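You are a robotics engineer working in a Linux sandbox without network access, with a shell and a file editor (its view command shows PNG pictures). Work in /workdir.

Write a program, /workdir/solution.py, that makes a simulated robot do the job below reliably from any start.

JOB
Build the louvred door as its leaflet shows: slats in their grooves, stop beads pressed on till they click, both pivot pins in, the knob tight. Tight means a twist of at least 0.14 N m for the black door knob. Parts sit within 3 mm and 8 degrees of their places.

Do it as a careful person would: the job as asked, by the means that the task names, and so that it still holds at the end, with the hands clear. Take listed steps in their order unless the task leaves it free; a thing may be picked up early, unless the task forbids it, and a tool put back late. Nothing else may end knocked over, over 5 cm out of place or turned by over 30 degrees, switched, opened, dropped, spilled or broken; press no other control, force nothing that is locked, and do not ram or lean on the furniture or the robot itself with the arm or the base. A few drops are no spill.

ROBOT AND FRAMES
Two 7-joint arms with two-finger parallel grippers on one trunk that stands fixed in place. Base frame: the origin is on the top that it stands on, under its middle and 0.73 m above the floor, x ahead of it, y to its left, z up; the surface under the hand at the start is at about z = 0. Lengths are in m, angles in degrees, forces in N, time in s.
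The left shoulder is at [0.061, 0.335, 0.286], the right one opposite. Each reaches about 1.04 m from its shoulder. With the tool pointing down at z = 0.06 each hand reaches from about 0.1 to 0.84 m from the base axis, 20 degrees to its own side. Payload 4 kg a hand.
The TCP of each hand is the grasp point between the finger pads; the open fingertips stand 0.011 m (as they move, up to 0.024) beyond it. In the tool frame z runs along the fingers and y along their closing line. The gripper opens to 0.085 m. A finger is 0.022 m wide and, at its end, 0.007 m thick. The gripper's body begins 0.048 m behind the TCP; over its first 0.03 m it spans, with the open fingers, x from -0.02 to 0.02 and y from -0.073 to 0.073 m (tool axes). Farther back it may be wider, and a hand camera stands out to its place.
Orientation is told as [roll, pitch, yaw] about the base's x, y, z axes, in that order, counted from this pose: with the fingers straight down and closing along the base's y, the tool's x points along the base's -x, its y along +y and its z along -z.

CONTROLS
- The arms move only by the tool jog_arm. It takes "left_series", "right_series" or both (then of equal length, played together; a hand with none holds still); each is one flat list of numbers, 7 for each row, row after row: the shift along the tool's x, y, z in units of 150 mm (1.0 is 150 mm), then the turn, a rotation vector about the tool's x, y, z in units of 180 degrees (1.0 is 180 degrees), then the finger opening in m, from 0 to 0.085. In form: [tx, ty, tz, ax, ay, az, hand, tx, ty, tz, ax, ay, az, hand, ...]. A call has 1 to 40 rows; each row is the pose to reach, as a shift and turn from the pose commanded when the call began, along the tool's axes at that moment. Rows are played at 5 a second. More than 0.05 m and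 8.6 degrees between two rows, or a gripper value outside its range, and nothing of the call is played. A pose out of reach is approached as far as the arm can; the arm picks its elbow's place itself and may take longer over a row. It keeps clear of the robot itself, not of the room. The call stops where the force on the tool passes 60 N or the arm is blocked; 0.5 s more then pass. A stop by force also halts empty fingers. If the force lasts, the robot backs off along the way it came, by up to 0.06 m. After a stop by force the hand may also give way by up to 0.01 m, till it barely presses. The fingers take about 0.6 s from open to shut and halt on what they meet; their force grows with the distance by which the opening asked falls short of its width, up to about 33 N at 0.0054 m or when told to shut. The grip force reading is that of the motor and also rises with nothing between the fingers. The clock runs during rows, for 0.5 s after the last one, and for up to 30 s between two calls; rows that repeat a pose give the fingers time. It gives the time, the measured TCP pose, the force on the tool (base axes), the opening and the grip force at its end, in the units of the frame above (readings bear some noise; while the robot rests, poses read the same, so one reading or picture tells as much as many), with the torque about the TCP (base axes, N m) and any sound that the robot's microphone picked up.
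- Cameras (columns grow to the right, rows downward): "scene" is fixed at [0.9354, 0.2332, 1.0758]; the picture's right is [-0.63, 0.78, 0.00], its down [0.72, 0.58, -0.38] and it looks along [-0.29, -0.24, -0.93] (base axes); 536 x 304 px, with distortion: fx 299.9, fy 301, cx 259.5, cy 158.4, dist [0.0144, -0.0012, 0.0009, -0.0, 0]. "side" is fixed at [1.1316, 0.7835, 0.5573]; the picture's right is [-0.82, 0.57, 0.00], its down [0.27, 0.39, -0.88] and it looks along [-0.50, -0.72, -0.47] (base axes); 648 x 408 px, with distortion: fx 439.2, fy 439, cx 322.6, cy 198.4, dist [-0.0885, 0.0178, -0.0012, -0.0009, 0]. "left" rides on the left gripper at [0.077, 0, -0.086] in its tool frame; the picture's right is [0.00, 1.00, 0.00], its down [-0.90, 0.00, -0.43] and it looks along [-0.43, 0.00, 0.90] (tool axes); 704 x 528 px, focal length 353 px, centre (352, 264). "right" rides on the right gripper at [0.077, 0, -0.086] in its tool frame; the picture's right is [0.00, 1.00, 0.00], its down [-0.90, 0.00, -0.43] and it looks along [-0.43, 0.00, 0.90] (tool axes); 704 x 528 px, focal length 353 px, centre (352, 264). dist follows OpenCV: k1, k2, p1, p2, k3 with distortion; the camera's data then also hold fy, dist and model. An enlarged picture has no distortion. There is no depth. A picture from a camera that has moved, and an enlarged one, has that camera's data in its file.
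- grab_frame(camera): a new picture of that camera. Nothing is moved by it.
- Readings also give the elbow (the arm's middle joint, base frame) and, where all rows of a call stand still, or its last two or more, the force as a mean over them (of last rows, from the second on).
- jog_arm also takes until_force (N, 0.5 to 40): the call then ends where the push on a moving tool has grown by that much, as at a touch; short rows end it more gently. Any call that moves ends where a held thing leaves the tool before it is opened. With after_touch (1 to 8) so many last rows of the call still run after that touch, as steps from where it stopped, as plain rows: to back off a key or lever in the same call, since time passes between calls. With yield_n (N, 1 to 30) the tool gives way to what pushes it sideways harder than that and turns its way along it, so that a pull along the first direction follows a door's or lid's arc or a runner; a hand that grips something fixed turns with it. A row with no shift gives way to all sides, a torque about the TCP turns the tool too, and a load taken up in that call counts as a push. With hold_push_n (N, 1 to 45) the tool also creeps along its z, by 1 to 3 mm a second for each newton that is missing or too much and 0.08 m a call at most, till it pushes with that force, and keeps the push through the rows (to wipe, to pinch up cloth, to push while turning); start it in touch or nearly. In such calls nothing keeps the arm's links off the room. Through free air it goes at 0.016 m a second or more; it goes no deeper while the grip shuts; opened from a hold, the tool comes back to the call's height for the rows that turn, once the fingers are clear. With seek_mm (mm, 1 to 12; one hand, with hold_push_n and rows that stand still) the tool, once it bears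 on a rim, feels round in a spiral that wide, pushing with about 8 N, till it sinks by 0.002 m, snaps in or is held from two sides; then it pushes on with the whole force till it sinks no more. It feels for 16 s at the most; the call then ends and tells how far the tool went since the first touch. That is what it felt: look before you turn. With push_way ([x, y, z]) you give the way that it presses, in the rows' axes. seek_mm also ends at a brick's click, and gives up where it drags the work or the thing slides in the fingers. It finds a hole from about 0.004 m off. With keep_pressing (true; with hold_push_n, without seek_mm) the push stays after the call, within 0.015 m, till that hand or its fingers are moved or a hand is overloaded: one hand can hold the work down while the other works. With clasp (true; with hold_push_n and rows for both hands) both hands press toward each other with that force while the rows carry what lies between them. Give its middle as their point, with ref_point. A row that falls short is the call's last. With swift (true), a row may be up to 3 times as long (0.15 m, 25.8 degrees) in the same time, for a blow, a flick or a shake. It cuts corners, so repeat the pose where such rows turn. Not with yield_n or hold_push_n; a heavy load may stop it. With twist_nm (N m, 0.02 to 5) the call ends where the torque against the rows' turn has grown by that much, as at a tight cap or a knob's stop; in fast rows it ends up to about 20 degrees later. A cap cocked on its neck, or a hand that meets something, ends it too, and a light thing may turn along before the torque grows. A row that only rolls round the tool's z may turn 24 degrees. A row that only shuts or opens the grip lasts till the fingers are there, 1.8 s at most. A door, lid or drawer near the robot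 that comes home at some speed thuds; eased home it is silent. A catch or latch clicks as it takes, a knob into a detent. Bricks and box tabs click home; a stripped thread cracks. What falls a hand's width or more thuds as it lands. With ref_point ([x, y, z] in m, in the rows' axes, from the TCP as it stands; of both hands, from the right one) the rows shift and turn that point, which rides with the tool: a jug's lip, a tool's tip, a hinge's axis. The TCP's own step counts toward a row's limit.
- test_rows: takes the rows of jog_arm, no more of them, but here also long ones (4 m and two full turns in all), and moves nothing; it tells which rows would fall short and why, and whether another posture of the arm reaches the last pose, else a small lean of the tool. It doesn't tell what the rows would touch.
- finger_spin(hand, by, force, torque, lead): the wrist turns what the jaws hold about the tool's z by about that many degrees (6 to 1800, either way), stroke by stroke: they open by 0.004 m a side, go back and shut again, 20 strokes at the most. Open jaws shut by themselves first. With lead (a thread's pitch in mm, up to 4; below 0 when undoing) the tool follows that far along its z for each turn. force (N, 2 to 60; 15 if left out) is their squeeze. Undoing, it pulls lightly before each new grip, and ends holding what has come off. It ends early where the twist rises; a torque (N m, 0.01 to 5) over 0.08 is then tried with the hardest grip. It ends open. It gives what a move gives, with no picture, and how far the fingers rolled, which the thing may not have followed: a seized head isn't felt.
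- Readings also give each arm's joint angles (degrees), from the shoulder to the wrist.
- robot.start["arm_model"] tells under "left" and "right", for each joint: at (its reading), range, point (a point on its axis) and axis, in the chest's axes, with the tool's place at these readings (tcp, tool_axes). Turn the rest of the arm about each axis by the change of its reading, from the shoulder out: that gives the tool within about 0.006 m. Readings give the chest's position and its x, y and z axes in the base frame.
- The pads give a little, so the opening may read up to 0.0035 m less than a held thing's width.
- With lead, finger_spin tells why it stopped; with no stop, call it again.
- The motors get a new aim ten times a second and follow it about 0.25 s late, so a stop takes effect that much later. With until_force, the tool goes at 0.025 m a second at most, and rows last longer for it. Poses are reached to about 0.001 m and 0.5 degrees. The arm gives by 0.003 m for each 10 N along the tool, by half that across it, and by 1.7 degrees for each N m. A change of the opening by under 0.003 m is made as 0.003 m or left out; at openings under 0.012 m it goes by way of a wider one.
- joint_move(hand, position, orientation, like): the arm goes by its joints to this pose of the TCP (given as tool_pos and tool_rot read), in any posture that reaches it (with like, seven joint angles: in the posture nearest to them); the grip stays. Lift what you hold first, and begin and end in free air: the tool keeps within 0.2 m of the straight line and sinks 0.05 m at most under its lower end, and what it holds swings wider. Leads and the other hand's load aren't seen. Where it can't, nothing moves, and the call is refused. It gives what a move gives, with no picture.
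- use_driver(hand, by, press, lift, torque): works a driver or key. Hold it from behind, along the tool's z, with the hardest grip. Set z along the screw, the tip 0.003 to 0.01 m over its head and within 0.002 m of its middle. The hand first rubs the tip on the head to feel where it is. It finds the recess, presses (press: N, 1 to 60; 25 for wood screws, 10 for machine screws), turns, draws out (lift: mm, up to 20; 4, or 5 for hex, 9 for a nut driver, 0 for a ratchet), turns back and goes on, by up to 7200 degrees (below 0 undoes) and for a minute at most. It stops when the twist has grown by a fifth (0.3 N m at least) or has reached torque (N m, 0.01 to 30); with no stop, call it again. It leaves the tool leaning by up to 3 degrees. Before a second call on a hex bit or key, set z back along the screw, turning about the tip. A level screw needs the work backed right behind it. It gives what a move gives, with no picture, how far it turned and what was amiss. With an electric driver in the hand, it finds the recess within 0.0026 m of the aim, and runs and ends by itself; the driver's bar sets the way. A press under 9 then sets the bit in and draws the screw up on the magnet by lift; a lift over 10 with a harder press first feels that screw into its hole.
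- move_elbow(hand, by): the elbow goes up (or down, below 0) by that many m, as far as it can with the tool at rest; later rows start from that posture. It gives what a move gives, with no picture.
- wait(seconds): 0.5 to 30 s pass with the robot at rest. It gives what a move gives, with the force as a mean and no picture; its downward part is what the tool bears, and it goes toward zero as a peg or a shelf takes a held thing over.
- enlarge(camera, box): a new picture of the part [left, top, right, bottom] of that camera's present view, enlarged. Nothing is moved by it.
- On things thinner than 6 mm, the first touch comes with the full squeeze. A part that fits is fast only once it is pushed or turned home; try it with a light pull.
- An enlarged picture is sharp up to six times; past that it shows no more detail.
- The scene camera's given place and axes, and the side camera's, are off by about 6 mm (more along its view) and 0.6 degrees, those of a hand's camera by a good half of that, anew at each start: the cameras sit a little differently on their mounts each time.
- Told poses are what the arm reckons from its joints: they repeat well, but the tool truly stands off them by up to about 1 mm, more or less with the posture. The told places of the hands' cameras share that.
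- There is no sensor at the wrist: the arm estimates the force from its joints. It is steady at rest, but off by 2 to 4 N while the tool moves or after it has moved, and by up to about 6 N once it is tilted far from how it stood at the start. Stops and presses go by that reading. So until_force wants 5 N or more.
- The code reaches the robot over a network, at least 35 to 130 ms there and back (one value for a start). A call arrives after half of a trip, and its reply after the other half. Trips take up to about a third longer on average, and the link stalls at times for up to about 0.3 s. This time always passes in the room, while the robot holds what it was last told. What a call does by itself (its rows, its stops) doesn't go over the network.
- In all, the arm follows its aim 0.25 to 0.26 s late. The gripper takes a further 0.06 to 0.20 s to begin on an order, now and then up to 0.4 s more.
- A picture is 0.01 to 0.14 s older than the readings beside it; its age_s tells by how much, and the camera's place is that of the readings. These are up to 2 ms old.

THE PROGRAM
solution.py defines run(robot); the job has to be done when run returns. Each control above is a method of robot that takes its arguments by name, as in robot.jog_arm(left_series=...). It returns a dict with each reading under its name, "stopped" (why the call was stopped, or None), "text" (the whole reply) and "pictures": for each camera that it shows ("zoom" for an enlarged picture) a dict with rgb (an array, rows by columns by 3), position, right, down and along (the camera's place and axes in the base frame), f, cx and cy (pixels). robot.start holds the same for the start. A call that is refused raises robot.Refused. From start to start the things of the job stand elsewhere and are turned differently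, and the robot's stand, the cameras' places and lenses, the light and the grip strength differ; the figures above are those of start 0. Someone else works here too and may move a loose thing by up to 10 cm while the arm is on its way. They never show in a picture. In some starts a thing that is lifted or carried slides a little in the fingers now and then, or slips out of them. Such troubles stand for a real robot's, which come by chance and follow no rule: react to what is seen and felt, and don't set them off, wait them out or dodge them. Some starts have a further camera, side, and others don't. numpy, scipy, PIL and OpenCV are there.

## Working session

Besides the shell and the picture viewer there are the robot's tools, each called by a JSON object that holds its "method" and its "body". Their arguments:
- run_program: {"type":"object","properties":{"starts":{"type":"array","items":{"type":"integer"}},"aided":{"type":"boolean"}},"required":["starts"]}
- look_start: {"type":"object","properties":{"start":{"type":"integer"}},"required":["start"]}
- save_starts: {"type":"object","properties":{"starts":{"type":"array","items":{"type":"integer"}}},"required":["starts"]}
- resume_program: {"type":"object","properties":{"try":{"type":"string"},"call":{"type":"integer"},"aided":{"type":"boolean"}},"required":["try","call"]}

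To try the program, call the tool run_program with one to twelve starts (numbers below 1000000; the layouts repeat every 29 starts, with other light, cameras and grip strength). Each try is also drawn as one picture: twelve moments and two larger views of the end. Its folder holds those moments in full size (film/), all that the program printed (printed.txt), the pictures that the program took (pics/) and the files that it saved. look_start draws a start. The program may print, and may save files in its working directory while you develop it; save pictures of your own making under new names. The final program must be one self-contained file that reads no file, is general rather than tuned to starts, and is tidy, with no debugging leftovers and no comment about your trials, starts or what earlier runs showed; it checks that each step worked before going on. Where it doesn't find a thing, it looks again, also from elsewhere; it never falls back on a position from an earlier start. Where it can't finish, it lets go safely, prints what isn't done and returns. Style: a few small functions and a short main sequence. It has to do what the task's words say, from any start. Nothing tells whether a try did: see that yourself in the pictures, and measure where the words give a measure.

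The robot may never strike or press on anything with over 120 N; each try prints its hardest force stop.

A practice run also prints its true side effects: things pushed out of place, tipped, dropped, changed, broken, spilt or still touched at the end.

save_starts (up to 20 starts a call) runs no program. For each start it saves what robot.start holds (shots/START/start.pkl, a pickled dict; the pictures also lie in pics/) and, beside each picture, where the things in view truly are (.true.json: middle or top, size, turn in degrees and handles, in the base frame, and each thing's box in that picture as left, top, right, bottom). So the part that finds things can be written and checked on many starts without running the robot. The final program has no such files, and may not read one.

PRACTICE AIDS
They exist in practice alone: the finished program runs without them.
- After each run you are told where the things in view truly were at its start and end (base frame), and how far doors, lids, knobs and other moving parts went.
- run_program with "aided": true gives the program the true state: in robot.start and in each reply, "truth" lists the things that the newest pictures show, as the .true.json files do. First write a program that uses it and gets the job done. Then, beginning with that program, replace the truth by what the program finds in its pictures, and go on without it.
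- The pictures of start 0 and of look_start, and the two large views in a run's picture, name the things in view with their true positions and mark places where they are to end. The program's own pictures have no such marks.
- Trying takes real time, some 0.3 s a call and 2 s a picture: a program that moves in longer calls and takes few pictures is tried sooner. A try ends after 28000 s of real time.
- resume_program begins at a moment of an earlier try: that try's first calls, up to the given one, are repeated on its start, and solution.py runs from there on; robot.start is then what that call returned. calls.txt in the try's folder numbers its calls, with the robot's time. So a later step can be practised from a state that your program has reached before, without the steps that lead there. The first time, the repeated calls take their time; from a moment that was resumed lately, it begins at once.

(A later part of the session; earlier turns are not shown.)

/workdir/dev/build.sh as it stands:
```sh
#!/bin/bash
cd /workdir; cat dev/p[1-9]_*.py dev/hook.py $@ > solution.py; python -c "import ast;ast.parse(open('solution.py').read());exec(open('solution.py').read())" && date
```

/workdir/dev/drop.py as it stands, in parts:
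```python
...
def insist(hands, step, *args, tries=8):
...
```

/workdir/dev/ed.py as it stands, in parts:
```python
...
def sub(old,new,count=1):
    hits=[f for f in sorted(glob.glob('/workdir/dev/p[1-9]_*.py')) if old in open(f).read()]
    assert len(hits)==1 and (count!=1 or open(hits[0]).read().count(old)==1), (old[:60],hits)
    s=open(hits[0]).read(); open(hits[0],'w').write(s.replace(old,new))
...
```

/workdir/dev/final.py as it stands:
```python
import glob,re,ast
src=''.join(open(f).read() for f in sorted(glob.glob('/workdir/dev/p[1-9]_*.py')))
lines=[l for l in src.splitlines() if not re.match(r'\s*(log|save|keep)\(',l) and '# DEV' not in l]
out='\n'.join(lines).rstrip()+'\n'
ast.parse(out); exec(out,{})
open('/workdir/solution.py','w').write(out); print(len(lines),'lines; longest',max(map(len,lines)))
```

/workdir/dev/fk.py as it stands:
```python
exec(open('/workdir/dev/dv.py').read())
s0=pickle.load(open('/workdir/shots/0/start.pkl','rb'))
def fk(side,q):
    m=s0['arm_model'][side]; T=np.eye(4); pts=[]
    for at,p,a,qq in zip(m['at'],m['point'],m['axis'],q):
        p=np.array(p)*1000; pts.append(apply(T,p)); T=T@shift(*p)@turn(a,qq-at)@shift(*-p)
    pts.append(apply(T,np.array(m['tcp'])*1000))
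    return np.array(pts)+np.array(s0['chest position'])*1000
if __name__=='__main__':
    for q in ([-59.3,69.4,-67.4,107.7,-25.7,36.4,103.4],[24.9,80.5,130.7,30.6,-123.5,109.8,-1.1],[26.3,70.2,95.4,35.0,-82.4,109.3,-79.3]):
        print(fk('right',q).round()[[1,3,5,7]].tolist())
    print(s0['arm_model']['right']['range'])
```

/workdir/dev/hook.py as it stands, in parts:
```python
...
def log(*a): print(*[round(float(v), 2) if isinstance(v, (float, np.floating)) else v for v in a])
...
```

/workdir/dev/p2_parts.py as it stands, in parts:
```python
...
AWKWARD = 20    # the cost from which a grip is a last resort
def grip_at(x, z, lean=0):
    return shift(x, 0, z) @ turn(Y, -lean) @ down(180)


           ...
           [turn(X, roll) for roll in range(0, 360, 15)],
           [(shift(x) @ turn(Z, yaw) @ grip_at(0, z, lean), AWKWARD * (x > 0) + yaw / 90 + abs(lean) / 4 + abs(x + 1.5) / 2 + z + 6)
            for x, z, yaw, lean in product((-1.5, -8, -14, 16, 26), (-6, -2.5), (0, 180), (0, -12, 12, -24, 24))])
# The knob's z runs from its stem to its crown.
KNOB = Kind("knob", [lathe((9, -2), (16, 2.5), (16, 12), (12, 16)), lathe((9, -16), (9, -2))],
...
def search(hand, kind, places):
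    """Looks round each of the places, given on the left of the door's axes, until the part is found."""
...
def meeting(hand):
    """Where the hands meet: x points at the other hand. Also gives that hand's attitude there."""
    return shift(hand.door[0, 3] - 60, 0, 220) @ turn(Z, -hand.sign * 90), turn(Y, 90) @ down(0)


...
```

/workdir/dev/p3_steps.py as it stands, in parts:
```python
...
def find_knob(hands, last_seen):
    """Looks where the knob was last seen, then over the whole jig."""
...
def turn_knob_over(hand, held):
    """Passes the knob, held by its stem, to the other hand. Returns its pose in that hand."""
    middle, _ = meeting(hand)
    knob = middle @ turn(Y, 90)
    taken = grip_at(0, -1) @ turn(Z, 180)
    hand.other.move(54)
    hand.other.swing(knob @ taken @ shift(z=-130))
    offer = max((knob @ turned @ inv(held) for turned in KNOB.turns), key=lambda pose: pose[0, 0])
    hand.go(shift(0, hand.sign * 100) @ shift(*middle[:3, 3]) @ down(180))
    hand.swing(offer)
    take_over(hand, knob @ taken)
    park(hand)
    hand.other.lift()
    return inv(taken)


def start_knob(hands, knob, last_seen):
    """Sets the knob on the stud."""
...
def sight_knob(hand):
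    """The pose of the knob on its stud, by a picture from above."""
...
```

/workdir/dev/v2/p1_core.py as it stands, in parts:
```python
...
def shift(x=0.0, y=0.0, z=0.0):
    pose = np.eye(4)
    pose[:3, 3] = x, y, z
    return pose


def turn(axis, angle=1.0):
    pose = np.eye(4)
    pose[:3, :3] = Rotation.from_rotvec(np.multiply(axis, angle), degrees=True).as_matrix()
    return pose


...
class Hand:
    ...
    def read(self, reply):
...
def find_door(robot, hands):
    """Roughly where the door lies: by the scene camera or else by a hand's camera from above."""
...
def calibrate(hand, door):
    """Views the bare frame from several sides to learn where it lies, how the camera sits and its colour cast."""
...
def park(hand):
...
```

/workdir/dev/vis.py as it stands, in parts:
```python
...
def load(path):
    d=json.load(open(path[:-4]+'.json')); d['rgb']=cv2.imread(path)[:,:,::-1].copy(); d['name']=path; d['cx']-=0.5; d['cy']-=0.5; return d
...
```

```bash
cd /workdir && ls runs | tail -12; d=runs/044_start174; ls $d; grep -n -i "leant" -r $d/*.txt | cut -c1-400; grep -n "swing\|taken\|elbow" $d/log.txt | tail -30 | cut -c1-220; tail -45 $d/calls.txt | cut -c1-160
```

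```text
043_start10
043_start13
043_start7
043_start8
044_start174
044_start177
044_start180
044_start182
044_start187
044_start191
044_start194
044_start198
beads.pkl
calib_left.pkl
calib_right.pkl
calibrated.pkl
calls.txt
film
film.png
held_346.pkl
held_371.pkl
held_405.pkl
held_429.pkl
held_459.pkl
held_485.pkl
held_654.pkl
log.txt
out_101.pkl
out_117.pkl
out_134.pkl
out_150.pkl
out_166.pkl
out_188.pkl
out_204.pkl
out_222.pkl
out_239.pkl
out_257.pkl
out_275.pkl
out_85.pkl
pick_104.pkl
pick_120.pkl
pick_136.pkl
pick_152.pkl
pick_174.pkl
pick_191.pkl
pick_208.pkl
pick_225.pkl
pick_243.pkl
pick_261.pkl
pick_340.pkl
pick_364.pkl
pick_399.pkl
pick_422.pkl
pick_453.pkl
pick_480.pkl
pick_597.pkl
pick_71.pkl
pick_88.pkl
pics
pin_467.pkl
pin_493.pkl
pin_505.pkl
pin_509.pkl
pin_529.pkl
pin_532.pkl
pin_869.pkl
pin_873.pkl
pins.pkl
printed.txt
ready_110.pkl
ready_126.pkl
ready_143.pkl
ready_159.pkl
ready_181.pkl
ready_197.pkl
ready_215.pkl
ready_232.pkl
ready_250.pkl
ready_268.pkl
ready_77.pkl
ready_94.pkl
search_299.pkl
search_567.pkl
slats.pkl
solution.py
stud_671.pkl
stud_857.pkl
runs/044_start174/log.txt:234:   ! left 632.9 ['the left forearm leant on something, up to 14 N'] [ 5.2  1.1 -0.7] [-14.5, 56.3, -9.9, 139.0, -112.1, 87.8, 106.9]
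222:swing right [-18.9, 19.4, -9.1, 101.4, -24.8, 51.1, 42.8] [0.189, -0.3798, 0.683]
223:swing right [-49.6, 30.6, -41.0, 110.7, -42.1, 42.6, 82.8] [0.1911, -0.4951, 0.6501]
224:elbow [-49.6, 30.6, -41.0, 110.7, -42.1, 42.6, 82.8] [-36.5, 26.2, -21.7, 111.1, -52.8, 50.0, 91.9] 612.4
225:swing right [-43.7, 45.1, -31.1, 110.7, -62.5, 58.0, 128.4] [0.269, -0.5389, 0.585]
226:elbow [-43.7, 45.1, -31.1, 110.7, -62.5, 58.0, 128.4] [-34.6, 41.8, -17.4, 111.3, -68.6, 66.3, 132.8] 615.3
227:swing right [-32.1, 62.3, -25.4, 97.7, -63.1, 78.6, 150.9] [0.3709, -0.5319, 0.484]
228:elbow [-32.1, 62.3, -25.4, 97.7, -63.1, 78.6, 150.9] [-23.3, 59.3, -11.2, 98.1, -70.5, 88.5, 155.0] 618.1
229:swing left [11.5, 22.1, -3.1, 100.2, -34.1, 45.8, -0.5] [0.2162, 0.3038, 0.6759]
230:swing left [-16.3, 30.6, -27.1, 122.5, -96.3, 37.6, 64.8] [0.2618, 0.3949, 0.6491]
231:elbow [-16.3, 30.6, -27.1, 122.5, -96.3, 37.6, 64.8] [-7.1, 28.5, -14.6, 122.8, -97.0, 44.1, 63.6] 625.3
232:swing left [-6.2, 56.1, -15.4, 132.9, -123.9, 83.8, 103.6] [0.406, 0.3729, 0.522]
233:taken 31.9 [ 1.4 -5.1 -2.8]
235:swing left [-9.9, 25.5, -10.8, 129.0, -95.3, 49.5, 66.9] [0.2371, 0.3659, 0.6662]
236:swing left [23.6, 17.9, 11.3, 106.7, -41.4, 46.4, 5.9] [0.1821, 0.2829, 0.6859]
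237:swing left [43.5, 29.6, 20.6, 80.0, -10.6, 72.4, -22.2] [0.216, 0.1902, 0.6501]
239:swing right [-6.5, 38.9, -14.4, 118.2, -97.2, 56.2, 141.5] [0.3213, -0.3651, 0.614]
240:swing right [7.6, 22.7, -12.1, 115.3, -79.0, 28.3, 88.2] [0.221, -0.314, 0.6737]
241:swing right [50.4, 24.3, 29.8, 96.3, -34.4, 44.9, 13.3] [0.1771, -0.1979, 0.6679]
242:elbow [50.4, 24.3, 29.8, 96.3, -34.4, 44.9, 13.3] [35.9, 22.9, 9.1, 95.8, -21.8, 41.0, 3.0] 650.2
243:swing right [45.0, 38.7, 19.3, 63.8, -11.8, 79.3, -27.4] [0.2511, -0.147, 0.613]
244:swing right [42.5, 55.8, 17.5, 46.1, -14.7, 80.0, -29.7] [0.3208, -0.0981, 0.5211]
248:swing right [42.1, 55.5, 17.0, 44.5, -14.0, 81.5, -30.1] [0.3222, -0.101, 0.522]
258:swing left [28.5, 44.7, 3.4, 65.8, -2.9, 69.6, -25.1] [0.3231, 0.1929, 0.584]
260:swing right [9.2, 27.2, 20.1, 83.6, -9.4, 70.9, 11.5] [0.253, -0.304, 0.6591]
267:swing left [-6.3, 50.4, -8.8, 61.0, 7.3, 69.0, 57.9] [0.3812, 0.3711, 0.5549]
268:swing left [-3.4, 49.4, -2.1, 59.4, 1.5, 71.3, 31.5] [0.3791, 0.3539, 0.56]
269:swing left [-0.2, 48.3, 4.8, 58.7, -3.6, 72.9, 4.4] [0.3751, 0.336, 0.565]
271:swing right [10.2, 51.0, 3.5, 58.8, -2.8, 70.3, 53.0] [0.3829, -0.2769, 0.5501]
272:swing right [12.8, 50.4, 9.9, 57.7, -8.0, 72.7, 26.1] [0.3781, -0.2642, 0.5531]
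273:swing right [15.7, 49.6, 16.4, 57.2, -12.7, 74.6, -1.5] [0.3709, -0.248, 0.5571]
404 644.8 s jog_arm
405 646.6 s jog_arm
406 648.7 s jog_arm
407 650.2 s move_elbow
408 651.8 s jog_arm
409 653.1 s jog_arm
410 654.2 s jog_arm
411 654.3 s grab_frame
412 655.5 s jog_arm
413 657.6 s jog_arm
414 659.6 s jog_arm
415 660.7 s jog_arm
416 661.7 s jog_arm
417 662.6 s jog_arm
418 663.6 s jog_arm
419 666.9 s jog_arm
420 670.8 s jog_arm
421 670.9 s grab_frame
422 672.3 s jog_arm
423 722.3 s finger_spin
424 782.6 s finger_spin
425 851.5 s finger_spin
426 853.0 s jog_arm
427 856.9 s jog_arm
428 857.0 s grab_frame
429 858.0 s jog_arm
430 858.9 s jog_arm
431 862.4 s jog_arm
432 863.4 s jog_arm
433 864.3 s jog_arm
434 865.4 s jog_arm
435 869.2 s jog_arm
436 869.2 s grab_frame
437 873.3 s jog_arm
438 873.4 s grab_frame
439 874.4 s jog_arm
440 876.2 s jog_arm
441 877.8 s jog_arm
442 879.3 s jog_arm
443 881.8 s jog_arm
444 882.7 s jog_arm
445 884.4 s jog_arm
446 885.9 s jog_arm
447 887.4 s jog_arm
448 890.0 s jog_arm
```

```bash
cd /workdir && cat > /tmp/a.py <<'E'
exec(open('/workdir/dev/fk.py').read().split("if __name__")[0])
for q in ([-6.2,56.1,-15.4,132.9,-123.9,83.8,103.6],[-14.5,56.3,-9.9,139.0,-112.1,87.8,106.9]):
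    print(fk('left',q).round().tolist())
E
python /tmp/a.py; sed -n 208,236p runs/044_start174/log.txt | cut -c1-200; grep -n " 6[0-3][0-9]\.[0-9] s\| 5[5-9][0-9]\.[0-9] s" runs/044_start174/calls.txt | cut -c1-80; grep -n "KEEP" runs/044_start174/log.txt; cat dev/run_r.py; cat dev/cfg.py; grep -l "^taken 3" runs/0[2-4]*/log.txt | wc -l; python - <<'E'
import json,glob
for s in range(29):
    f=glob.glob(f'/workdir/shots/{s}/pics/*scene.true.json')
    if s==0: print(open(f[0]).read()[:1500])
E
```

```text
[[60.0, 330.0, 158.0], [59.0, 335.0, 286.0], [232.0, 361.0, 403.0], [406.0, 373.0, 522.0], [374.0, 323.0, 322.0], [359.0, 300.0, 220.0], [442.0, 155.0, 220.0], [512.0, 32.0, 220.0]]
[[60.0, 330.0, 158.0], [59.0, 335.0, 286.0], [227.0, 385.0, 403.0], [397.0, 423.0, 520.0], [349.0, 380.0, 322.0], [325.0, 361.0, 220.0], [408.0, 216.0, 220.0], [478.0, 92.0, 220.0]]
KEEP pins 547.6
== fit_knob ['', ''] 547.6
swing right [-0.4, 26.8, 5.2, 83.0, -2.5, 70.3, 5.6] [0.2502, -0.337, 0.6611]
elbow [41.7, 60.6, 34.9, 34.9, -18.3, 64.0, -115.2] [39.1, 59.7, 24.4, 34.7, -7.9, 63.2, -118.7] 554.4
swing right [33.2, 59.4, 1.7, 33.3, 15.1, 64.1, 23.2] [0.3662, -0.1359, 0.5001]
swing right [33.8, 59.4, 5.6, 33.2, 10.4, 63.9, -4.4] [0.364, -0.133, 0.4989]
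swing right [35.4, 59.0, 10.4, 34.1, 6.1, 63.2, -33.5] [0.3579, -0.125, 0.5021]
door [ 0.55 -0.23  0.53 -0.   -0.   -0.01] 0.93
search knob 272.35 24.39 [272.74 -24.02  15.19 146.98 102.97   1.  ] 0.9
swing right [35.3, 59.0, 10.4, 34.0, 6.1, 63.2, -33.4] [0.358, -0.125, 0.5011]
park right [-1.2, 27.2, 3.8, 82.7, -1.8, 70.5, 5.5] False
pick knob [-1.57  0.11 -0.15  0.02  0.  ] 1.0
grip 16.5 [ 0.26 -0.28 -0.34  0.04 -0.2  -0.07]
swing left [27.7, 65.0, 12.2, 31.4, 1.3, 56.4, -25.8] [0.401, 0.1571, 0.4618]
swing right [-18.9, 19.4, -9.1, 101.4, -24.8, 51.1, 42.8] [0.189, -0.3798, 0.683]
swing right [-49.6, 30.6, -41.0, 110.7, -42.1, 42.6, 82.8] [0.1911, -0.4951, 0.6501]
elbow [-49.6, 30.6, -41.0, 110.7, -42.1, 42.6, 82.8] [-36.5, 26.2, -21.7, 111.1, -52.8, 50.0, 91.9] 612.4
swing right [-43.7, 45.1, -31.1, 110.7, -62.5, 58.0, 128.4] [0.269, -0.5389, 0.585]
elbow [-43.7, 45.1, -31.1, 110.7, -62.5, 58.0, 128.4] [-34.6, 41.8, -17.4, 111.3, -68.6, 66.3, 132.8] 615.3
swing right [-32.1, 62.3, -25.4, 97.7, -63.1, 78.6, 150.9] [0.3709, -0.5319, 0.484]
elbow [-32.1, 62.3, -25.4, 97.7, -63.1, 78.6, 150.9] [-23.3, 59.3, -11.2, 98.1, -70.5, 88.5, 155.0] 618.1
swing left [11.5, 22.1, -3.1, 100.2, -34.1, 45.8, -0.5] [0.2162, 0.3038, 0.6759]
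swing left [-16.3, 30.6, -27.1, 122.5, -96.3, 37.6, 64.8] [0.2618, 0.3949, 0.6491]
elbow [-16.3, 30.6, -27.1, 122.5, -96.3, 37.6, 64.8] [-7.1, 28.5, -14.6, 122.8, -97.0, 44.1, 63.6] 625.3
swing left [-6.2, 56.1, -15.4, 132.9, -123.9, 83.8, 103.6] [0.406, 0.3729, 0.522]
taken 31.9 [ 1.4 -5.1 -2.8]
   ! left 632.9 ['the left forearm leant on something, up to 14 N'] [ 5.2  1.1 -0.7] [-14.5, 56.3, -9.9, 139.0, -112.1, 87.8, 106.9]
swing left [-9.9, 25.5, -10.8, 129.0, -95.3, 49.5, 66.9] [0.2371, 0.3659, 0.6662]
swing left [23.6, 17.9, 11.3, 106.7, -41.4, 46.4, 5.9] [0.1821, 0.2829, 0.6859]
357:357 553.1 s jog_arm
358:358 553.1 s grab_frame
359:359 554.4 s move_elbow
360:360 557.7 s jog_arm
361:361 557.8 s grab_frame
362:362 561.1 s jog_arm
363:363 561.2 s grab_frame
364:364 562.2 s jog_arm
365:365 563.7 s jog_arm
366:366 565.4 s jog_arm
367:367 566.9 s jog_arm
368:368 587.9 s jog_arm
369:369 588.9 s jog_arm
370:370 592.0 s jog_arm
371:371 592.9 s jog_arm
372:372 597.3 s jog_arm
373:373 597.4 s grab_frame
374:374 598.5 s jog_arm
375:375 600.0 s jog_arm
376:376 601.1 s jog_arm
377:377 602.3 s jog_arm
378:378 604.0 s jog_arm
379:379 605.8 s jog_arm
380:380 606.7 s jog_arm
381:381 607.9 s jog_arm
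382:382 609.4 s jog_arm
383:383 610.9 s jog_arm
384:384 612.4 s move_elbow
385:385 614.0 s jog_arm
386:386 615.3 s move_elbow
387:387 616.8 s jog_arm
388:388 618.1 s move_elbow
389:389 620.4 s jog_arm
390:390 622.0 s jog_arm
391:391 624.0 s jog_arm
392:392 625.3 s move_elbow
393:393 626.9 s jog_arm
394:394 628.8 s jog_arm
395:395 630.0 s jog_arm
396:396 631.5 s jog_arm
397:397 632.9 s jog_arm
398:398 633.8 s jog_arm
399:399 635.4 s jog_arm
400:400 637.2 s jog_arm
401:401 638.8 s jog_arm
12:KEEP calibrated 68.0
114:KEEP slats 281.5
165:KEEP beads 448.7
208:KEEP pins 547.6


def run(robot):
    import sys
    sys.stdout = out = open('log.txt', 'w', buffering=1)
    hands = restore(robot, '/workdir/runs/038_start%d/calibrated.pkl' % START)
    left, right = hands
    for s in spots(left, SLAT): s.filled = s.in_door
    own = spots(right, SLAT)
    for k, s in enumerate([s for s in own if s.in_door]): s.filled = k < FITTED
    for s in own:
        if not s.in_door: s.filled = False
    for h in hands: h.grip = OPEN
    try:
        fit_all([right], SLAT, place_slat, check_slat)
    except Trouble as t:
        print('Not finished', t)
START, FITTED = 159, 5
_choose = choose_grip
def choose_grip(hand, kind, part, grips, **kw):
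    return None if (inv(hand.door) @ part)[0, 3] > -62 and part[2, 3] < 24 else _choose(hand, kind, part, grips, **kw)
7
{"time_s": 0.0, "things": [{"name": "white louvre slat", "centre": [0.555, -0.196, 0.028], "size": [0.032, 0.154, 0.006], "yaw": 180.0, "tilt": 90, "foot_top_z": [0.012, 0.044], "box": [222, 112, 249, 143]}, {"name": "white louvre slat", "centre": [0.555, -0.226, 0.028], "size": [0.032, 0.154, 0.006], "yaw": 180.0, "tilt": 90, "foot_top_z": [0.012, 0.044], "box": [216, 108, 243, 139]}, {"name": "white louvre slat", "centre": [0.555, -0.256, 0.028], "size": [0.032, 0.154, 0.006], "yaw": 180.0, "tilt": 90, "foot_top_z": [0.012, 0.044], "box": [210, 104, 238, 134]}, {"name": "white louvre slat", "centre": [0.555, -0.286, 0.028], "size": [0.032, 0.154, 0.006], "yaw": 180.0, "tilt": 90, "foot_top_z": [0.012, 0.044], "box": [205, 100, 232, 129]}, {"name": "white louvre slat", "centre": [0.555, -0.316, 0.028], "size": [0.032, 0.154, 0.006], "yaw": 180.0, "tilt": 90, "foot_top_z": [0.012, 0.044], "box": [199, 96, 227, 125]}, {"name": "white louvre slat", "centre": [0.555, -0.346, 0.028], "size": [0.032, 0.154, 0.006], "yaw": 180.0, "tilt": 90, "foot_top_z": [0.012, 0.044], "box": [194, 92, 222, 121]}, {"name": "white louvre slat", "centre": [0.555, 0.316, 0.028], "size": [0.032, 0.154, 0.006], "yaw": 180.0, "tilt": 90, "foot_top_z": [0.012, 0.044], "box": [330, 191, 358, 227]}, {"name": "white louvre slat", "centre": [0.555, 0.346, 0.028], "size": [0.032, 0.154, 0.006], "yaw": 180.0, "tilt": 90, "foot_top_z": [0.012, 0.044], "box": [338, 196, 365, 233]}, {"name": "white louvre slat",
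```

View /workdir/start0/pics/000_side.png

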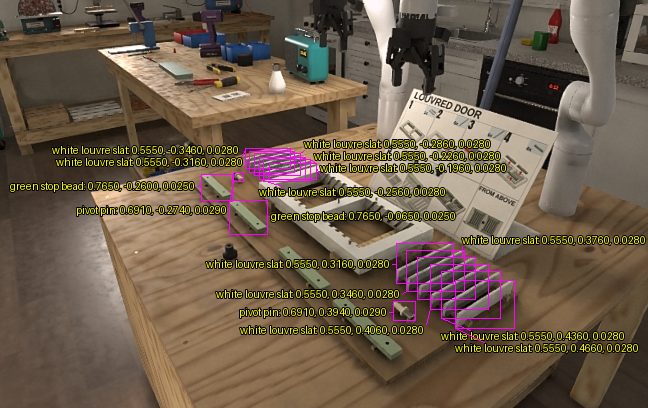

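```bash
cd /workdir && cat dev/ed.py && python - <<'E'
import glob,re
seen={}
for f in sorted(glob.glob('runs/0[2-4]*/log.txt')):
    s=int(re.search(r'start(\d+)',f).group(1))
    for l in open(f):
        if l.startswith('search knob') and 'None' not in l:
            m=re.search(r'\[(.*)\] ([\d.]+)',l)
            if float(m.group(2))>.6:
                v=[round(float(x)) for x in m.group(1).split()]
                seen.setdefault(s%29,(s,v)); break
for k in sorted(seen):
    import json
    t=json.load(open(glob.glob(f'shots/{k}/pics/*scene.true.json')[0]))['things']
    xd=[x['centre'][0] for x in t if 'slat' in x['name']]
    print(k,seen[k], round(xd[0]*1000+30) if xd else None)
E
```

```text
import glob
def sub(old,new,count=1):
    hits=[f for f in sorted(glob.glob('/workdir/dev/p[1-9]_*.py')) if old in open(f).read()]
    assert len(hits)==1 and (count!=1 or open(hits[0]).read().count(old)==1), (old[:60],hits)
    s=open(hits[0]).read(); open(hits[0],'w').write(s.replace(old,new))
def block(start,end,new):
    hits=[f for f in sorted(glob.glob('/workdir/dev/p[1-9]_*.py')) if start in open(f).read()]
    assert len(hits)==1,(start,hits)
    s=open(hits[0]).read(); a=s.index(start); b=s.index(end,a+1) if end else len(s)
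    open(hits[0],'w').write(s[:a]+new+s[b:])
0 (0, [273, -24, 15, 127, -127, 2]) 585
1 (1, [188, -8, 26, -1, 1, 72]) 535
2 (60, [175, 0, 28, -2, 0, 45]) 585
3 (61, [135, 16, 26, -3, 2, -22]) 585
4 (4, [175, -1, 26, -1, 3, 76]) 535
5 (63, [282, -97, 16, 133, -118, 5]) 585
6 (6, [102, -253, 27, -1, 1, 64]) 635
7 (152, [139, -3, 27, -2, 1, 45]) 535
8 (66, [229, 133, 15, 1, -2, 70]) 585
9 (9, [231, -47, 14, -1, 2, -9]) 485
10 (10, [203, -14, 26, -1, 0, 0]) 585
11 (69, [159, 4, 27, -1, 0, -18]) 585
12 (99, [99, -250, 28, 0, 1, 36]) 635
13 (71, [230, -211, 14, -1, -1, 0]) 535
14 (101, [219, 1, 27, -1, 0, 45]) 535
15 (102, [235, 5, 15, -1, -1, -90]) 535
16 (74, [128, -244, 28, -1, 3, 68]) 635
17 (75, [158, -10, 26, -1, 1, 42]) 585
18 (105, [175, -1, 26, -1, 0, 41]) 585
19 (135, [135, -164, 29, -4, -5, 20]) 585
20 (78, [175, 0, 26, -3, 0, 51]) 585
21 (137, [135, 137, 28, 4, -5, -90]) 585
22 (80, [276, -112, 15, 136, 114, -1]) 585
23 (81, [247, 11, 12, -3, 71, -10]) 585
24 (82, [235, -242, 16, -1, -3, -90]) 535
26 (84, [150, -3, 27, -1, -1, 45]) 585
27 (172, [83, -280, 27, -2, 2, -12]) 585
28 (86, [240, -9, 17, 0, 84, 0]) 535
```

```bash
cd /workdir && python - <<'E'
import sys; sys.path.insert(0,'dev')
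from ed import *
sub('''    """Passes the knob, held by its stem, to the other hand. Returns its pose in that hand."""
    middle, _ = meeting(hand)
    knob = middle @ turn(Y, 90)
''','''    """Passes the knob, held by its stem, to the other hand. Returns its pose in that hand."""
    middle, _ = meeting(hand)
    slant = norm(held[:2, 2])     # a slanted grip brings the wrist nearer to the leaflet
    knob = shift(200 * slant) @ middle @ turn(Y, 90)
''')
sub('''           [(shift(x) @ turn(Z, yaw) @ grip_at(0, z, lean), AWKWARD * (x > 0) + yaw / 90 + abs(lean) / 4 + abs(x + 1.5) / 2 + z + 6)
''','''           [(shift(x) @ turn(Z, yaw) @ grip_at(0, z, lean),
             AWKWARD * (x > 0) + yaw / 90 + abs(lean) / 4 + abs(x + 1.5) / 2 + z + 6)
''')
E
cat > dev/run_k.py <<'E'


def build(robot, hands):
    door = find_door(robot, hands)
    for hand in hands:
        calibrate(hand, door)
        park(hand)
    last = hands[0].door @ shift(170, 80)
    knob = find_knob(hands, last)
    start_knob(hands, knob, last)
    sight_knob(hands[0])
E
bash dev/build.sh dev/run_k.py
```

```text
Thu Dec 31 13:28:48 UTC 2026
```

{"method": "run_program", "body": {"starts": [174,63,80]}}

```text
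start 174: the program ran to its end; ended at 138 s after 59 calls; force stops 0; side effects: none; picture: runs/045_start174/film.png
truly, at the start (base frame, m): white louvre slat middle [0.555, -0.196, 0.028], turned -180.0 degrees; white louvre slat middle [0.555, -0.226, 0.028], turned -180.0 degrees; white louvre slat middle [0.555, -0.256, 0.028], turned -180.0 degrees; white louvre slat middle [0.555, -0.286, 0.028], turned -180.0 degrees; white louvre slat middle [0.555, -0.316, 0.028], turned -180.0 degrees; white louvre slat middle [0.555, -0.346, 0.028], turned -180.0 degrees; white louvre slat middle [0.555, 0.316, 0.028], turned -180.0 degrees; white louvre slat middle [0.555, 0.346, 0.028], turned -180.0 degrees; white louvre slat middle [0.555, 0.376, 0.028], turned -180.0 degrees; white louvre slat middle [0.555, 0.406, 0.028], turned -180.0 degrees; white louvre slat middle [0.555, 0.436, 0.028], turned -180.0 degrees; white louvre slat middle [0.555, 0.466, 0.028], turned -180.0 degrees; pivot pin middle [0.691, -0.274, 0.029], turned 0.0 degrees; pivot pin middle [0.691, 0.394, 0.029], turned 180.0 degrees; green stop bead middle [0.765, -0.26, 0.025], turned 90.0 degrees; green stop bead middle [0.765, -0.065, 0.025], turned 90.0 degrees
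truly, at the end (base frame, m): white louvre slat middle [0.555, -0.196, 0.028], turned -180.0 degrees; white louvre slat middle [0.555, -0.226, 0.028], turned -180.0 degrees; white louvre slat middle [0.555, -0.256, 0.028], turned -180.0 degrees; white louvre slat middle [0.555, -0.286, 0.028], turned -180.0 degrees; white louvre slat middle [0.555, -0.316, 0.028], turned -180.0 degrees; white louvre slat middle [0.555, -0.346, 0.028], turned -180.0 degrees; white louvre slat middle [0.555, 0.316, 0.028], turned -180.0 degrees; white louvre slat middle [0.555, 0.346, 0.028], turned -180.0 degrees; white louvre slat middle [0.555, 0.376, 0.028], turned -180.0 degrees; white louvre slat middle [0.555, 0.406, 0.028], turned -180.0 degrees; white louvre slat middle [0.555, 0.436, 0.028], turned -180.0 degrees; white louvre slat middle [0.555, 0.466, 0.028], turned -180.0 degrees; pivot pin middle [0.691, -0.274, 0.029], turned 0.0 degrees; pivot pin middle [0.691, 0.394, 0.029], turned 180.0 degrees; green stop bead middle [0.765, -0.26, 0.025], turned 90.0 degrees; green stop bead middle [0.765, -0.065, 0.025], turned 90.0 degrees
Not finished: a knob is not where it was. Not fitted: {'knob': 1, 'slat': 12, 'stop bead': 4, 'pivot pin': 2}

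start 63: the program ran to its end; ended at 208 s after 106 calls; force stops 0; side effects: none; picture: runs/045_start63/film.png
truly, at the start (base frame, m): white louvre slat middle [0.555, -0.296, 0.028], turned 180.0 degrees; white louvre slat middle [0.555, -0.326, 0.028], turned 180.0 degrees; white louvre slat middle [0.555, -0.356, 0.028], turned 180.0 degrees; white louvre slat middle [0.555, -0.386, 0.028], turned 180.0 degrees; white louvre slat middle [0.555, -0.416, 0.028], turned 180.0 degrees; white louvre slat middle [0.555, -0.446, 0.028], turned 180.0 degrees; white louvre slat middle [0.555, 0.216, 0.028], turned 180.0 degrees; white louvre slat middle [0.555, 0.246, 0.028], turned 180.0 degrees; white louvre slat middle [0.555, 0.276, 0.028], turned 180.0 degrees; white louvre slat middle [0.555, 0.306, 0.028], turned 180.0 degrees; white louvre slat middle [0.555, 0.336, 0.028], turned 180.0 degrees; white louvre slat middle [0.555, 0.366, 0.028], turned 180.0 degrees; pivot pin middle [0.691, -0.374, 0.029], turned 0.0 degrees; pivot pin middle [0.691, 0.294, 0.029], turned 180.0 degrees; green stop bead middle [0.765, -0.36, 0.025], turned 90.0 degrees; green stop bead middle [0.765, -0.165, 0.025], turned 90.0 degrees
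truly, at the end (base frame, m): white louvre slat middle [0.555, -0.296, 0.028], turned 180.0 degrees; white louvre slat middle [0.555, -0.326, 0.028], turned 180.0 degrees; white louvre slat middle [0.555, -0.356, 0.028], turned 180.0 degrees; white louvre slat middle [0.555, -0.386, 0.028], turned 180.0 degrees; white louvre slat middle [0.555, -0.416, 0.028], turned 180.0 degrees; white louvre slat middle [0.555, -0.446, 0.028], turned 180.0 degrees; white louvre slat middle [0.555, 0.216, 0.028], turned 180.0 degrees; white louvre slat middle [0.555, 0.246, 0.028], turned 180.0 degrees; white louvre slat middle [0.555, 0.276, 0.028], turned 180.0 degrees; white louvre slat middle [0.555, 0.306, 0.028], turned 180.0 degrees; white louvre slat middle [0.555, 0.336, 0.028], turned 180.0 degrees; white louvre slat middle [0.555, 0.366, 0.028], turned 180.0 degrees; pivot pin middle [0.691, -0.374, 0.029], turned 0.0 degrees; pivot pin middle [0.691, 0.294, 0.029], turned 180.0 degrees; green stop bead middle [0.765, -0.36, 0.025], turned 90.0 degrees; green stop bead middle [0.765, -0.165, 0.025], turned 90.0 degrees
The door is built.

start 80: the program ran to its end; ended at 211 s after 105 calls; force stops 0; side effects: none; picture: runs/045_start80/film.png
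truly, at the start (base frame, m): white louvre slat middle [0.555, -0.246, 0.028], turned 180.0 degrees; white louvre slat middle [0.555, -0.276, 0.028], turned 180.0 degrees; white louvre slat middle [0.555, -0.306, 0.028], turned 180.0 degrees; white louvre slat middle [0.555, -0.336, 0.028], turned 180.0 degrees; white louvre slat middle [0.555, -0.366, 0.028], turned 180.0 degrees; white louvre slat middle [0.555, -0.396, 0.028], turned 180.0 degrees; white louvre slat middle [0.555, 0.266, 0.028], turned 180.0 degrees; white louvre slat middle [0.555, 0.296, 0.028], turned 180.0 degrees; white louvre slat middle [0.555, 0.326, 0.028], turned 180.0 degrees; white louvre slat middle [0.555, 0.356, 0.028], turned 180.0 degrees; white louvre slat middle [0.555, 0.386, 0.028], turned 180.0 degrees; white louvre slat middle [0.555, 0.416, 0.028], turned 180.0 degrees; pivot pin middle [0.691, -0.324, 0.029], turned 0.0 degrees; pivot pin middle [0.691, 0.344, 0.029], turned 180.0 degrees; green stop bead middle [0.765, -0.31, 0.025], turned 90.0 degrees; green stop bead middle [0.765, -0.115, 0.025], turned 90.0 degrees
truly, at the end (base frame, m): white louvre slat middle [0.555, -0.246, 0.028], turned -180.0 degrees; white louvre slat middle [0.555, -0.276, 0.028], turned -180.0 degrees; white louvre slat middle [0.555, -0.306, 0.028], turned -180.0 degrees; white louvre slat middle [0.555, -0.336, 0.028], turned -180.0 degrees; white louvre slat middle [0.555, -0.366, 0.028], turned -180.0 degrees; white louvre slat middle [0.555, -0.396, 0.028], turned -180.0 degrees; white louvre slat middle [0.555, 0.266, 0.028], turned -180.0 degrees; white louvre slat middle [0.555, 0.296, 0.028], turned -180.0 degrees; white louvre slat middle [0.555, 0.326, 0.028], turned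 -180.0 degrees; white louvre slat middle [0.555, 0.356, 0.028], turned -180.0 degrees; white louvre slat middle [0.555, 0.386, 0.028], turned -180.0 degrees; white louvre slat middle [0.555, 0.416, 0.028], turned -180.0 degrees; pivot pin middle [0.691, -0.324, 0.029], turned 0.0 degrees; pivot pin middle [0.691, 0.344, 0.029], turned 180.0 degrees; green stop bead middle [0.765, -0.31, 0.025], turned 90.0 degrees; green stop bead middle [0.765, -0.115, 0.025], turned 90.0 degrees
The door is built.
```

```bash
cd /workdir && for s in 174 63 80; do echo == $s; sed -n '/^search knob/,$p' runs/045_start$s/log.txt | cut -c1-170; done
```

```text
== 174
search knob 170.0 80.0 [ 272.18  -24.14   15.4   127.23 -127.23    1.55] 0.81
swing left [15.2, 56.7, -5.4, 33.4, 7.8, 80.6, -18.1] [0.3999, 0.243, 0.518]
park left [-22.5, 29.8, -8.2, 78.8, 4.1, 71.7, 13.8] False
pick knob [-2.97 -1.54 -0.03  0.04 -0.02] 0.15
Not finished: a knob is not where it was. Not fitted: {'knob': 1, 'slat': 12, 'stop bead': 4, 'pivot pin': 2}
swing left [25.7, 63.4, 2.0, 33.4, 11.7, 58.3, -29.3] [0.4011, 0.171, 0.4741]
park left [-21.9, 29.8, -7.3, 78.6, 3.8, 71.7, 14.4] False
swing right [-5.2, 26.9, -2.4, 83.2, 1.2, 69.9, 2.7] [0.2489, -0.353, 0.661]
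park right [-5.3, 27.0, -2.4, 83.0, 1.2, 70.0, 2.8] False
== 63
search knob 170.0 80.0 [ 281.73  -97.36   15.37  126.41 -126.41    4.2 ] 0.9
swing left [24.2, 57.9, -5.2, 32.1, 11.6, 75.7, -28.0] [0.3871, 0.1891, 0.51]
park left [-11.3, 27.6, -8.4, 82.2, 4.1, 70.4, 2.7] False
pick knob [-2.28  0.64 -0.26  0.21 -0.07] 1.0
grip 17.5 [ 0.36  0.04 -0.25 -0.06 -0.08  0.31]
swing right [18.5, 62.8, 8.8, 34.4, -1.0, 57.9, -15.4] [0.4169, -0.216, 0.4779]
swing left [-29.2, 23.6, -22.4, 96.6, -16.5, 51.1, 36.3] [0.202, 0.416, 0.6719]
swing left [-49.3, 36.2, -44.4, 103.5, -34.6, 41.6, 75.6] [0.2141, 0.52, 0.6279]
elbow [-49.3, 36.2, -44.4, 103.5, -34.6, 41.6, 75.6] [-29.8, 29.3, -14.0, 104.2, -54.2, 53.4, 91.3] 140.3
swing left [-36.6, 47.7, -25.5, 99.3, -62.6, 62.3, 122.2] [0.305, 0.519, 0.571]
elbow [-36.6, 47.7, -25.5, 99.3, -62.6, 62.3, 122.2] [-20.4, 44.4, 0.0, 99.9, -74.3, 77.4, 128.4] 143.5
swing left [-19.4, 64.3, -10.3, 80.3, -72.5, 91.5, 143.0] [0.415, 0.461, 0.4699]
swing right [9.4, 26.4, -4.5, 93.1, -32.3, 50.3, -0.9] [0.245, -0.3052, 0.663]
swing right [-23.2, 40.3, -38.0, 107.7, -71.0, 33.1, 43.9] [0.3039, -0.442, 0.609]
elbow [-23.2, 40.3, -38.0, 107.7, -71.0, 33.1, 43.9] [-2.1, 34.0, -5.9, 108.5, -84.2, 51.2, 49.7] 152.4
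swing right [-8.9, 56.7, -15.7, 112.6, -111.8, 73.5, 84.0] [0.4062, -0.3901, 0.5179]
taken 31.6 [ 5.4 -3.1  4.9]
swing right [-5.5, 33.9, -4.1, 109.1, -81.8, 55.2, 51.0] [0.293, -0.3581, 0.6351]
swing right [23.4, 29.3, 18.8, 89.3, -44.5, 58.2, 8.5] [0.2531, -0.253, 0.652]
swing right [39.1, 40.9, 27.5, 61.3, -18.0, 81.6, -14.8] [0.28, -0.16, 0.6021]
elbow [39.1, 40.9, 27.5, 61.3, -18.0, 81.6, -14.8] [34.5, 40.0, 17.5, 61.0, -11.5, 80.6, -18.8] 167.2
park right [-3.2, 29.2, 19.5, 80.4, -9.8, 72.2, 23.4] False
swing left [-2.8, 43.8, -9.0, 102.4, -90.7, 58.3, 128.7] [0.3498, 0.3498, 0.59]
swing left [17.9, 30.3, 6.0, 100.9, -74.4, 39.7, 81.0] [0.2639, 0.2701, 0.6491]
swing left [49.8, 36.2, 42.7, 81.2, -46.4, 57.4, 21.7] [0.2279, 0.142, 0.623]
elbow [49.8, 36.2, 42.7, 81.2, -46.4, 57.4, 21.7] [38.5, 32.6, 22.2, 81.0, -32.1, 50.9, 12.5] 178.3
swing left [39.8, 51.0, 27.3, 40.8, -20.7, 91.2, -22.4] [0.3169, 0.124, 0.5478]
elbow [39.8, 51.0, 27.3, 40.8, -20.7, 91.2, -22.4] [35.0, 50.3, 12.1, 40.2, -9.2, 90.1, -27.2] 181.2
swing left [39.2, 53.4, 11.4, 50.3, -9.4, 77.0, -30.2] [0.326, 0.1202, 0.5361]
held knob [ 1.33 -0.12 -2.15 -0.86 -0.84  0.  ] 0.98 31.6
door [-0.39 -0.06  0.19 -0.02 -0.03 -0.02] 0.92
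on [ 0.5   0.31  6.77 -0.02 -0.13  0.03] [ 1.6 -1.9  1.2]
swing left [39.1, 53.1, 11.1, 48.9, -9.1, 78.6, -30.6] [0.3251, 0.1212, 0.5369]
park left [3.2, 27.4, 14.5, 82.7, -6.9, 70.8, 12.0] False
knob [-1.34  0.31  4.04  0.14  0.56 -0.  ] 0.93
door [-0.64  0.2   0.2   0.02 -0.04 -0.03] 0.97
The door is built.
swing left [38.7, 52.7, 9.8, 49.7, -7.9, 77.9, -30.7] [0.325, 0.1252, 0.54]
park left [2.2, 27.7, 13.0, 82.2, -6.5, 71.1, 11.8] False
swing right [-3.2, 29.2, 19.4, 80.4, -9.8, 72.1, 23.4] [0.266, -0.347, 0.652]
park right [-3.3, 29.4, 19.4, 80.1, -9.9, 72.2, 23.4] False
== 80
search knob 170.0 80.0 [ 275.89 -112.9    14.59  134.65  116.28   -2.  ] 0.8
swing left [20.4, 58.3, -2.4, 30.1, 6.4, 80.6, -21.8] [0.397, 0.2112, 0.507]
park left [-15.8, 28.3, -6.4, 81.2, 3.3, 70.5, 9.3] False
pick knob [-0.3   1.37  0.53  0.01 -0.06] 1.0
grip 17.8 [ 0.57 -0.05 -0.57  0.01 -0.08 -0.33]
swing right [20.5, 64.0, 5.9, 31.5, 3.4, 59.8, -20.3] [0.4162, -0.2029, 0.4698]
swing left [-32.4, 24.4, -20.5, 95.2, -17.5, 53.4, 41.4] [0.202, 0.427, 0.6698]
swing left [-49.3, 35.8, -39.4, 101.7, -37.1, 46.6, 80.1] [0.2129, 0.519, 0.6289]
elbow [-49.3, 35.8, -39.4, 101.7, -37.1, 46.6, 80.1] [-39.3, 31.9, -23.4, 102.1, -47.7, 52.7, 88.6] 139.5
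swing left [-43.6, 50.9, -35.6, 98.3, -54.7, 57.0, 117.3] [0.2902, 0.5589, 0.554]
elbow [-43.6, 50.9, -35.6, 98.3, -54.7, 57.0, 117.3] [-31.4, 46.1, -15.1, 98.6, -66.5, 69.3, 124.8] 142.6
swing left [-26.8, 66.9, -24.5, 79.5, -63.3, 82.6, 139.4] [0.4021, 0.509, 0.4529]
swing right [5.7, 26.7, -10.0, 93.0, -28.6, 48.7, -3.9] [0.2479, -0.317, 0.662]
swing right [-29.9, 45.0, -49.7, 107.5, -61.4, 25.2, 38.3] [0.3111, -0.4831, 0.587]
elbow [-29.9, 45.0, -49.7, 107.5, -61.4, 25.2, 38.3] [-7.1, 34.8, -13.1, 108.3, -82.3, 47.5, 50.1] 151.8
swing right [-13.3, 58.2, -22.1, 112.2, -110.1, 68.5, 86.5] [0.406, -0.418, 0.5088]
taken 31.4 [0.8 3.9 2.4]
swing right [-8.7, 34.4, -8.9, 108.5, -79.9, 52.6, 50.6] [0.293, -0.3709, 0.6341]
swing right [20.2, 29.3, 14.4, 88.9, -42.6, 57.3, 7.3] [0.257, -0.2631, 0.6521]
swing right [37.5, 40.5, 23.8, 61.2, -15.2, 81.2, -16.4] [0.2821, -0.1671, 0.604]
park right [7.1, 28.6, 26.7, 82.8, -13.1, 71.7, 20.7] False
swing left [-13.6, 46.9, -25.9, 101.7, -83.9, 47.8, 127.8] [0.356, 0.4068, 0.575]
elbow [-13.6, 46.9, -25.9, 101.7, -83.9, 47.8, 127.8] [3.2, 43.5, 0.2, 102.4, -93.4, 64.3, 128.3] 172.9
swing left [22.8, 30.1, 12.9, 101.6, -77.2, 42.0, 81.7] [0.2578, 0.2528, 0.6492]
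swing left [52.1, 37.0, 47.2, 82.4, -50.1, 58.6, 24.6] [0.2239, 0.1321, 0.6191]
elbow [52.1, 37.0, 47.2, 82.4, -50.1, 58.6, 24.6] [28.8, 31.5, 6.3, 81.4, -21.1, 47.1, 5.2] 178.7
swing left [35.1, 50.4, 12.2, 40.1, -9.2, 90.4, -27.1] [0.3291, 0.148, 0.5529]
swing left [36.4, 48.9, 11.5, 59.8, -9.0, 72.0, -26.2] [0.319, 0.146, 0.561]
held knob [ 1.24  0.14 -2.59 -1.03 -0.91 -0.  ] 0.97 31.1
door [-0.16 -0.06  0.33  0.03 -0.04 -0.01] 0.92
on [-0.22  0.6   8.78  0.03 -0.05 -0.18] [-2.5  0.9  5.6]
   ! left 189.1 ['the left tool went since the first touch: [-0.0013, 0.0007, -0.0054]', 'stopped in row 3 (left hand): it sank and bears again, or is held from two sides
on [ 1.04  0.11  3.48  0.03  0.05 -0.18] [-0.2  0.7  1.4]
swing left [36.2, 48.3, 11.0, 59.0, -8.5, 73.3, -26.1] [0.318, 0.149, 0.5651]
park left [-3.5, 28.2, 13.0, 81.4, -6.5, 71.3, 17.0] False
knob [-1.18 -0.26  3.93  0.1   0.61  0.  ] 0.95
door [-0.18 -0.31  0.22  0.03 -0.06 -0.09] 0.92
The door is built.
swing left [36.0, 48.4, 10.3, 58.7, -7.7, 73.5, -27.0] [0.3191, 0.149, 0.564]
park left [-2.8, 28.3, 14.2, 81.6, -7.1, 70.8, 17.7] False
swing right [7.1, 28.6, 26.7, 82.8, -13.0, 71.6, 20.6] [0.2629, -0.3111, 0.654]
elbow [7.1, 28.6, 26.7, 82.8, -13.0, 71.6, 20.6] [-7.4, 27.5, 3.5, 82.1, -1.7, 70.4, 10.8] 210.0
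park right [-7.3, 27.6, 3.4, 82.0, -1.6, 70.5, 11.2] False
```

```bash
cd /workdir && cat > dev/run_k.py <<'E'


def build(robot, hands):
    door = find_door(robot, hands)
    for hand in hands:
        calibrate(hand, door)
        park(hand)
    insist(hands, fit_knob, hands, hands[0].door @ shift(170, 80))
E
bash dev/build.sh dev/run_k.py
```

```text
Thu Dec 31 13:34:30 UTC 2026
```

{"method": "run_program", "body": {"starts": [174,0]}}

```text
start 174: the program ran to its end; ended at 453 s after 136 calls; force stops 0; side effects: none; picture: runs/046_start174/film.png
truly, at the start (base frame, m): white louvre slat middle [0.555, -0.196, 0.028], turned -180.0 degrees; white louvre slat middle [0.555, -0.226, 0.028], turned -180.0 degrees; white louvre slat middle [0.555, -0.256, 0.028], turned -180.0 degrees; white louvre slat middle [0.555, -0.286, 0.028], turned -180.0 degrees; white louvre slat middle [0.555, -0.316, 0.028], turned -180.0 degrees; white louvre slat middle [0.555, -0.346, 0.028], turned -180.0 degrees; white louvre slat middle [0.555, 0.316, 0.028], turned -180.0 degrees; white louvre slat middle [0.555, 0.346, 0.028], turned -180.0 degrees; white louvre slat middle [0.555, 0.376, 0.028], turned -180.0 degrees; white louvre slat middle [0.555, 0.406, 0.028], turned -180.0 degrees; white louvre slat middle [0.555, 0.436, 0.028], turned -180.0 degrees; white louvre slat middle [0.555, 0.466, 0.028], turned -180.0 degrees; pivot pin middle [0.691, -0.274, 0.029], turned 0.0 degrees; pivot pin middle [0.691, 0.394, 0.029], turned 180.0 degrees; green stop bead middle [0.765, -0.26, 0.025], turned 90.0 degrees; green stop bead middle [0.765, -0.065, 0.025], turned 90.0 degrees
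truly, at the end (base frame, m): white louvre slat middle [0.555, -0.196, 0.028], turned -180.0 degrees; white louvre slat middle [0.555, -0.226, 0.028], turned -180.0 degrees; white louvre slat middle [0.555, -0.256, 0.028], turned -180.0 degrees; white louvre slat middle [0.555, -0.286, 0.028], turned -180.0 degrees; white louvre slat middle [0.555, -0.316, 0.028], turned -180.0 degrees; white louvre slat middle [0.555, -0.346, 0.028], turned -180.0 degrees; white louvre slat middle [0.555, 0.316, 0.028], turned -180.0 degrees; white louvre slat middle [0.555, 0.346, 0.028], turned -180.0 degrees; white louvre slat middle [0.555, 0.376, 0.028], turned -180.0 degrees; white louvre slat middle [0.555, 0.406, 0.028], turned -180.0 degrees; white louvre slat middle [0.555, 0.436, 0.028], turned -180.0 degrees; white louvre slat middle [0.555, 0.466, 0.028], turned -180.0 degrees; pivot pin middle [0.691, -0.274, 0.029], turned 0.0 degrees; pivot pin middle [0.691, 0.394, 0.029], turned 180.0 degrees; green stop bead middle [0.765, -0.26, 0.025], turned 90.0 degrees; green stop bead middle [0.765, -0.065, 0.025], turned 90.0 degrees
The door is built.

start 0: the program ran to its end; ended at 391 s after 111 calls; force stops 0; side effects: none; picture: runs/046_start0/film.png
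truly, at the start (base frame, m): white louvre slat middle [0.555, -0.196, 0.028], turned 180.0 degrees; white louvre slat middle [0.555, -0.226, 0.028], turned 180.0 degrees; white louvre slat middle [0.555, -0.256, 0.028], turned 180.0 degrees; white louvre slat middle [0.555, -0.286, 0.028], turned 180.0 degrees; white louvre slat middle [0.555, -0.316, 0.028], turned 180.0 degrees; white louvre slat middle [0.555, -0.346, 0.028], turned 180.0 degrees; white louvre slat middle [0.555, 0.316, 0.028], turned 180.0 degrees; white louvre slat middle [0.555, 0.346, 0.028], turned 180.0 degrees; white louvre slat middle [0.555, 0.376, 0.028], turned 180.0 degrees; white louvre slat middle [0.555, 0.406, 0.028], turned 180.0 degrees; white louvre slat middle [0.555, 0.436, 0.028], turned 180.0 degrees; white louvre slat middle [0.555, 0.466, 0.028], turned 180.0 degrees; pivot pin middle [0.691, -0.274, 0.029], turned 0.0 degrees; pivot pin middle [0.691, 0.394, 0.029], turned 180.0 degrees; green stop bead middle [0.765, -0.26, 0.025], turned 90.0 degrees; green stop bead middle [0.765, -0.065, 0.025], turned 90.0 degrees
truly, at the end (base frame, m): white louvre slat middle [0.555, -0.196, 0.028], turned 180.0 degrees; white louvre slat middle [0.555, -0.226, 0.028], turned 180.0 degrees; white louvre slat middle [0.555, -0.256, 0.028], turned 180.0 degrees; white louvre slat middle [0.555, -0.286, 0.028], turned 180.0 degrees; white louvre slat middle [0.555, -0.316, 0.028], turned 180.0 degrees; white louvre slat middle [0.555, -0.346, 0.028], turned 180.0 degrees; white louvre slat middle [0.555, 0.316, 0.028], turned 180.0 degrees; white louvre slat middle [0.555, 0.346, 0.028], turned 180.0 degrees; white louvre slat middle [0.555, 0.376, 0.028], turned 180.0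 degrees; white louvre slat middle [0.555, 0.406, 0.028], turned 180.0 degrees; white louvre slat middle [0.555, 0.436, 0.028], turned 180.0 degrees; white louvre slat middle [0.555, 0.466, 0.028], turned 180.0 degrees; pivot pin middle [0.691, -0.274, 0.029], turned 0.0 degrees; pivot pin middle [0.691, 0.394, 0.029], turned 180.0 degrees; green stop bead middle [0.765, -0.26, 0.025], turned 90.0 degrees; green stop bead middle [0.765, -0.065, 0.025], turned 90.0 degrees
The door is built.
```

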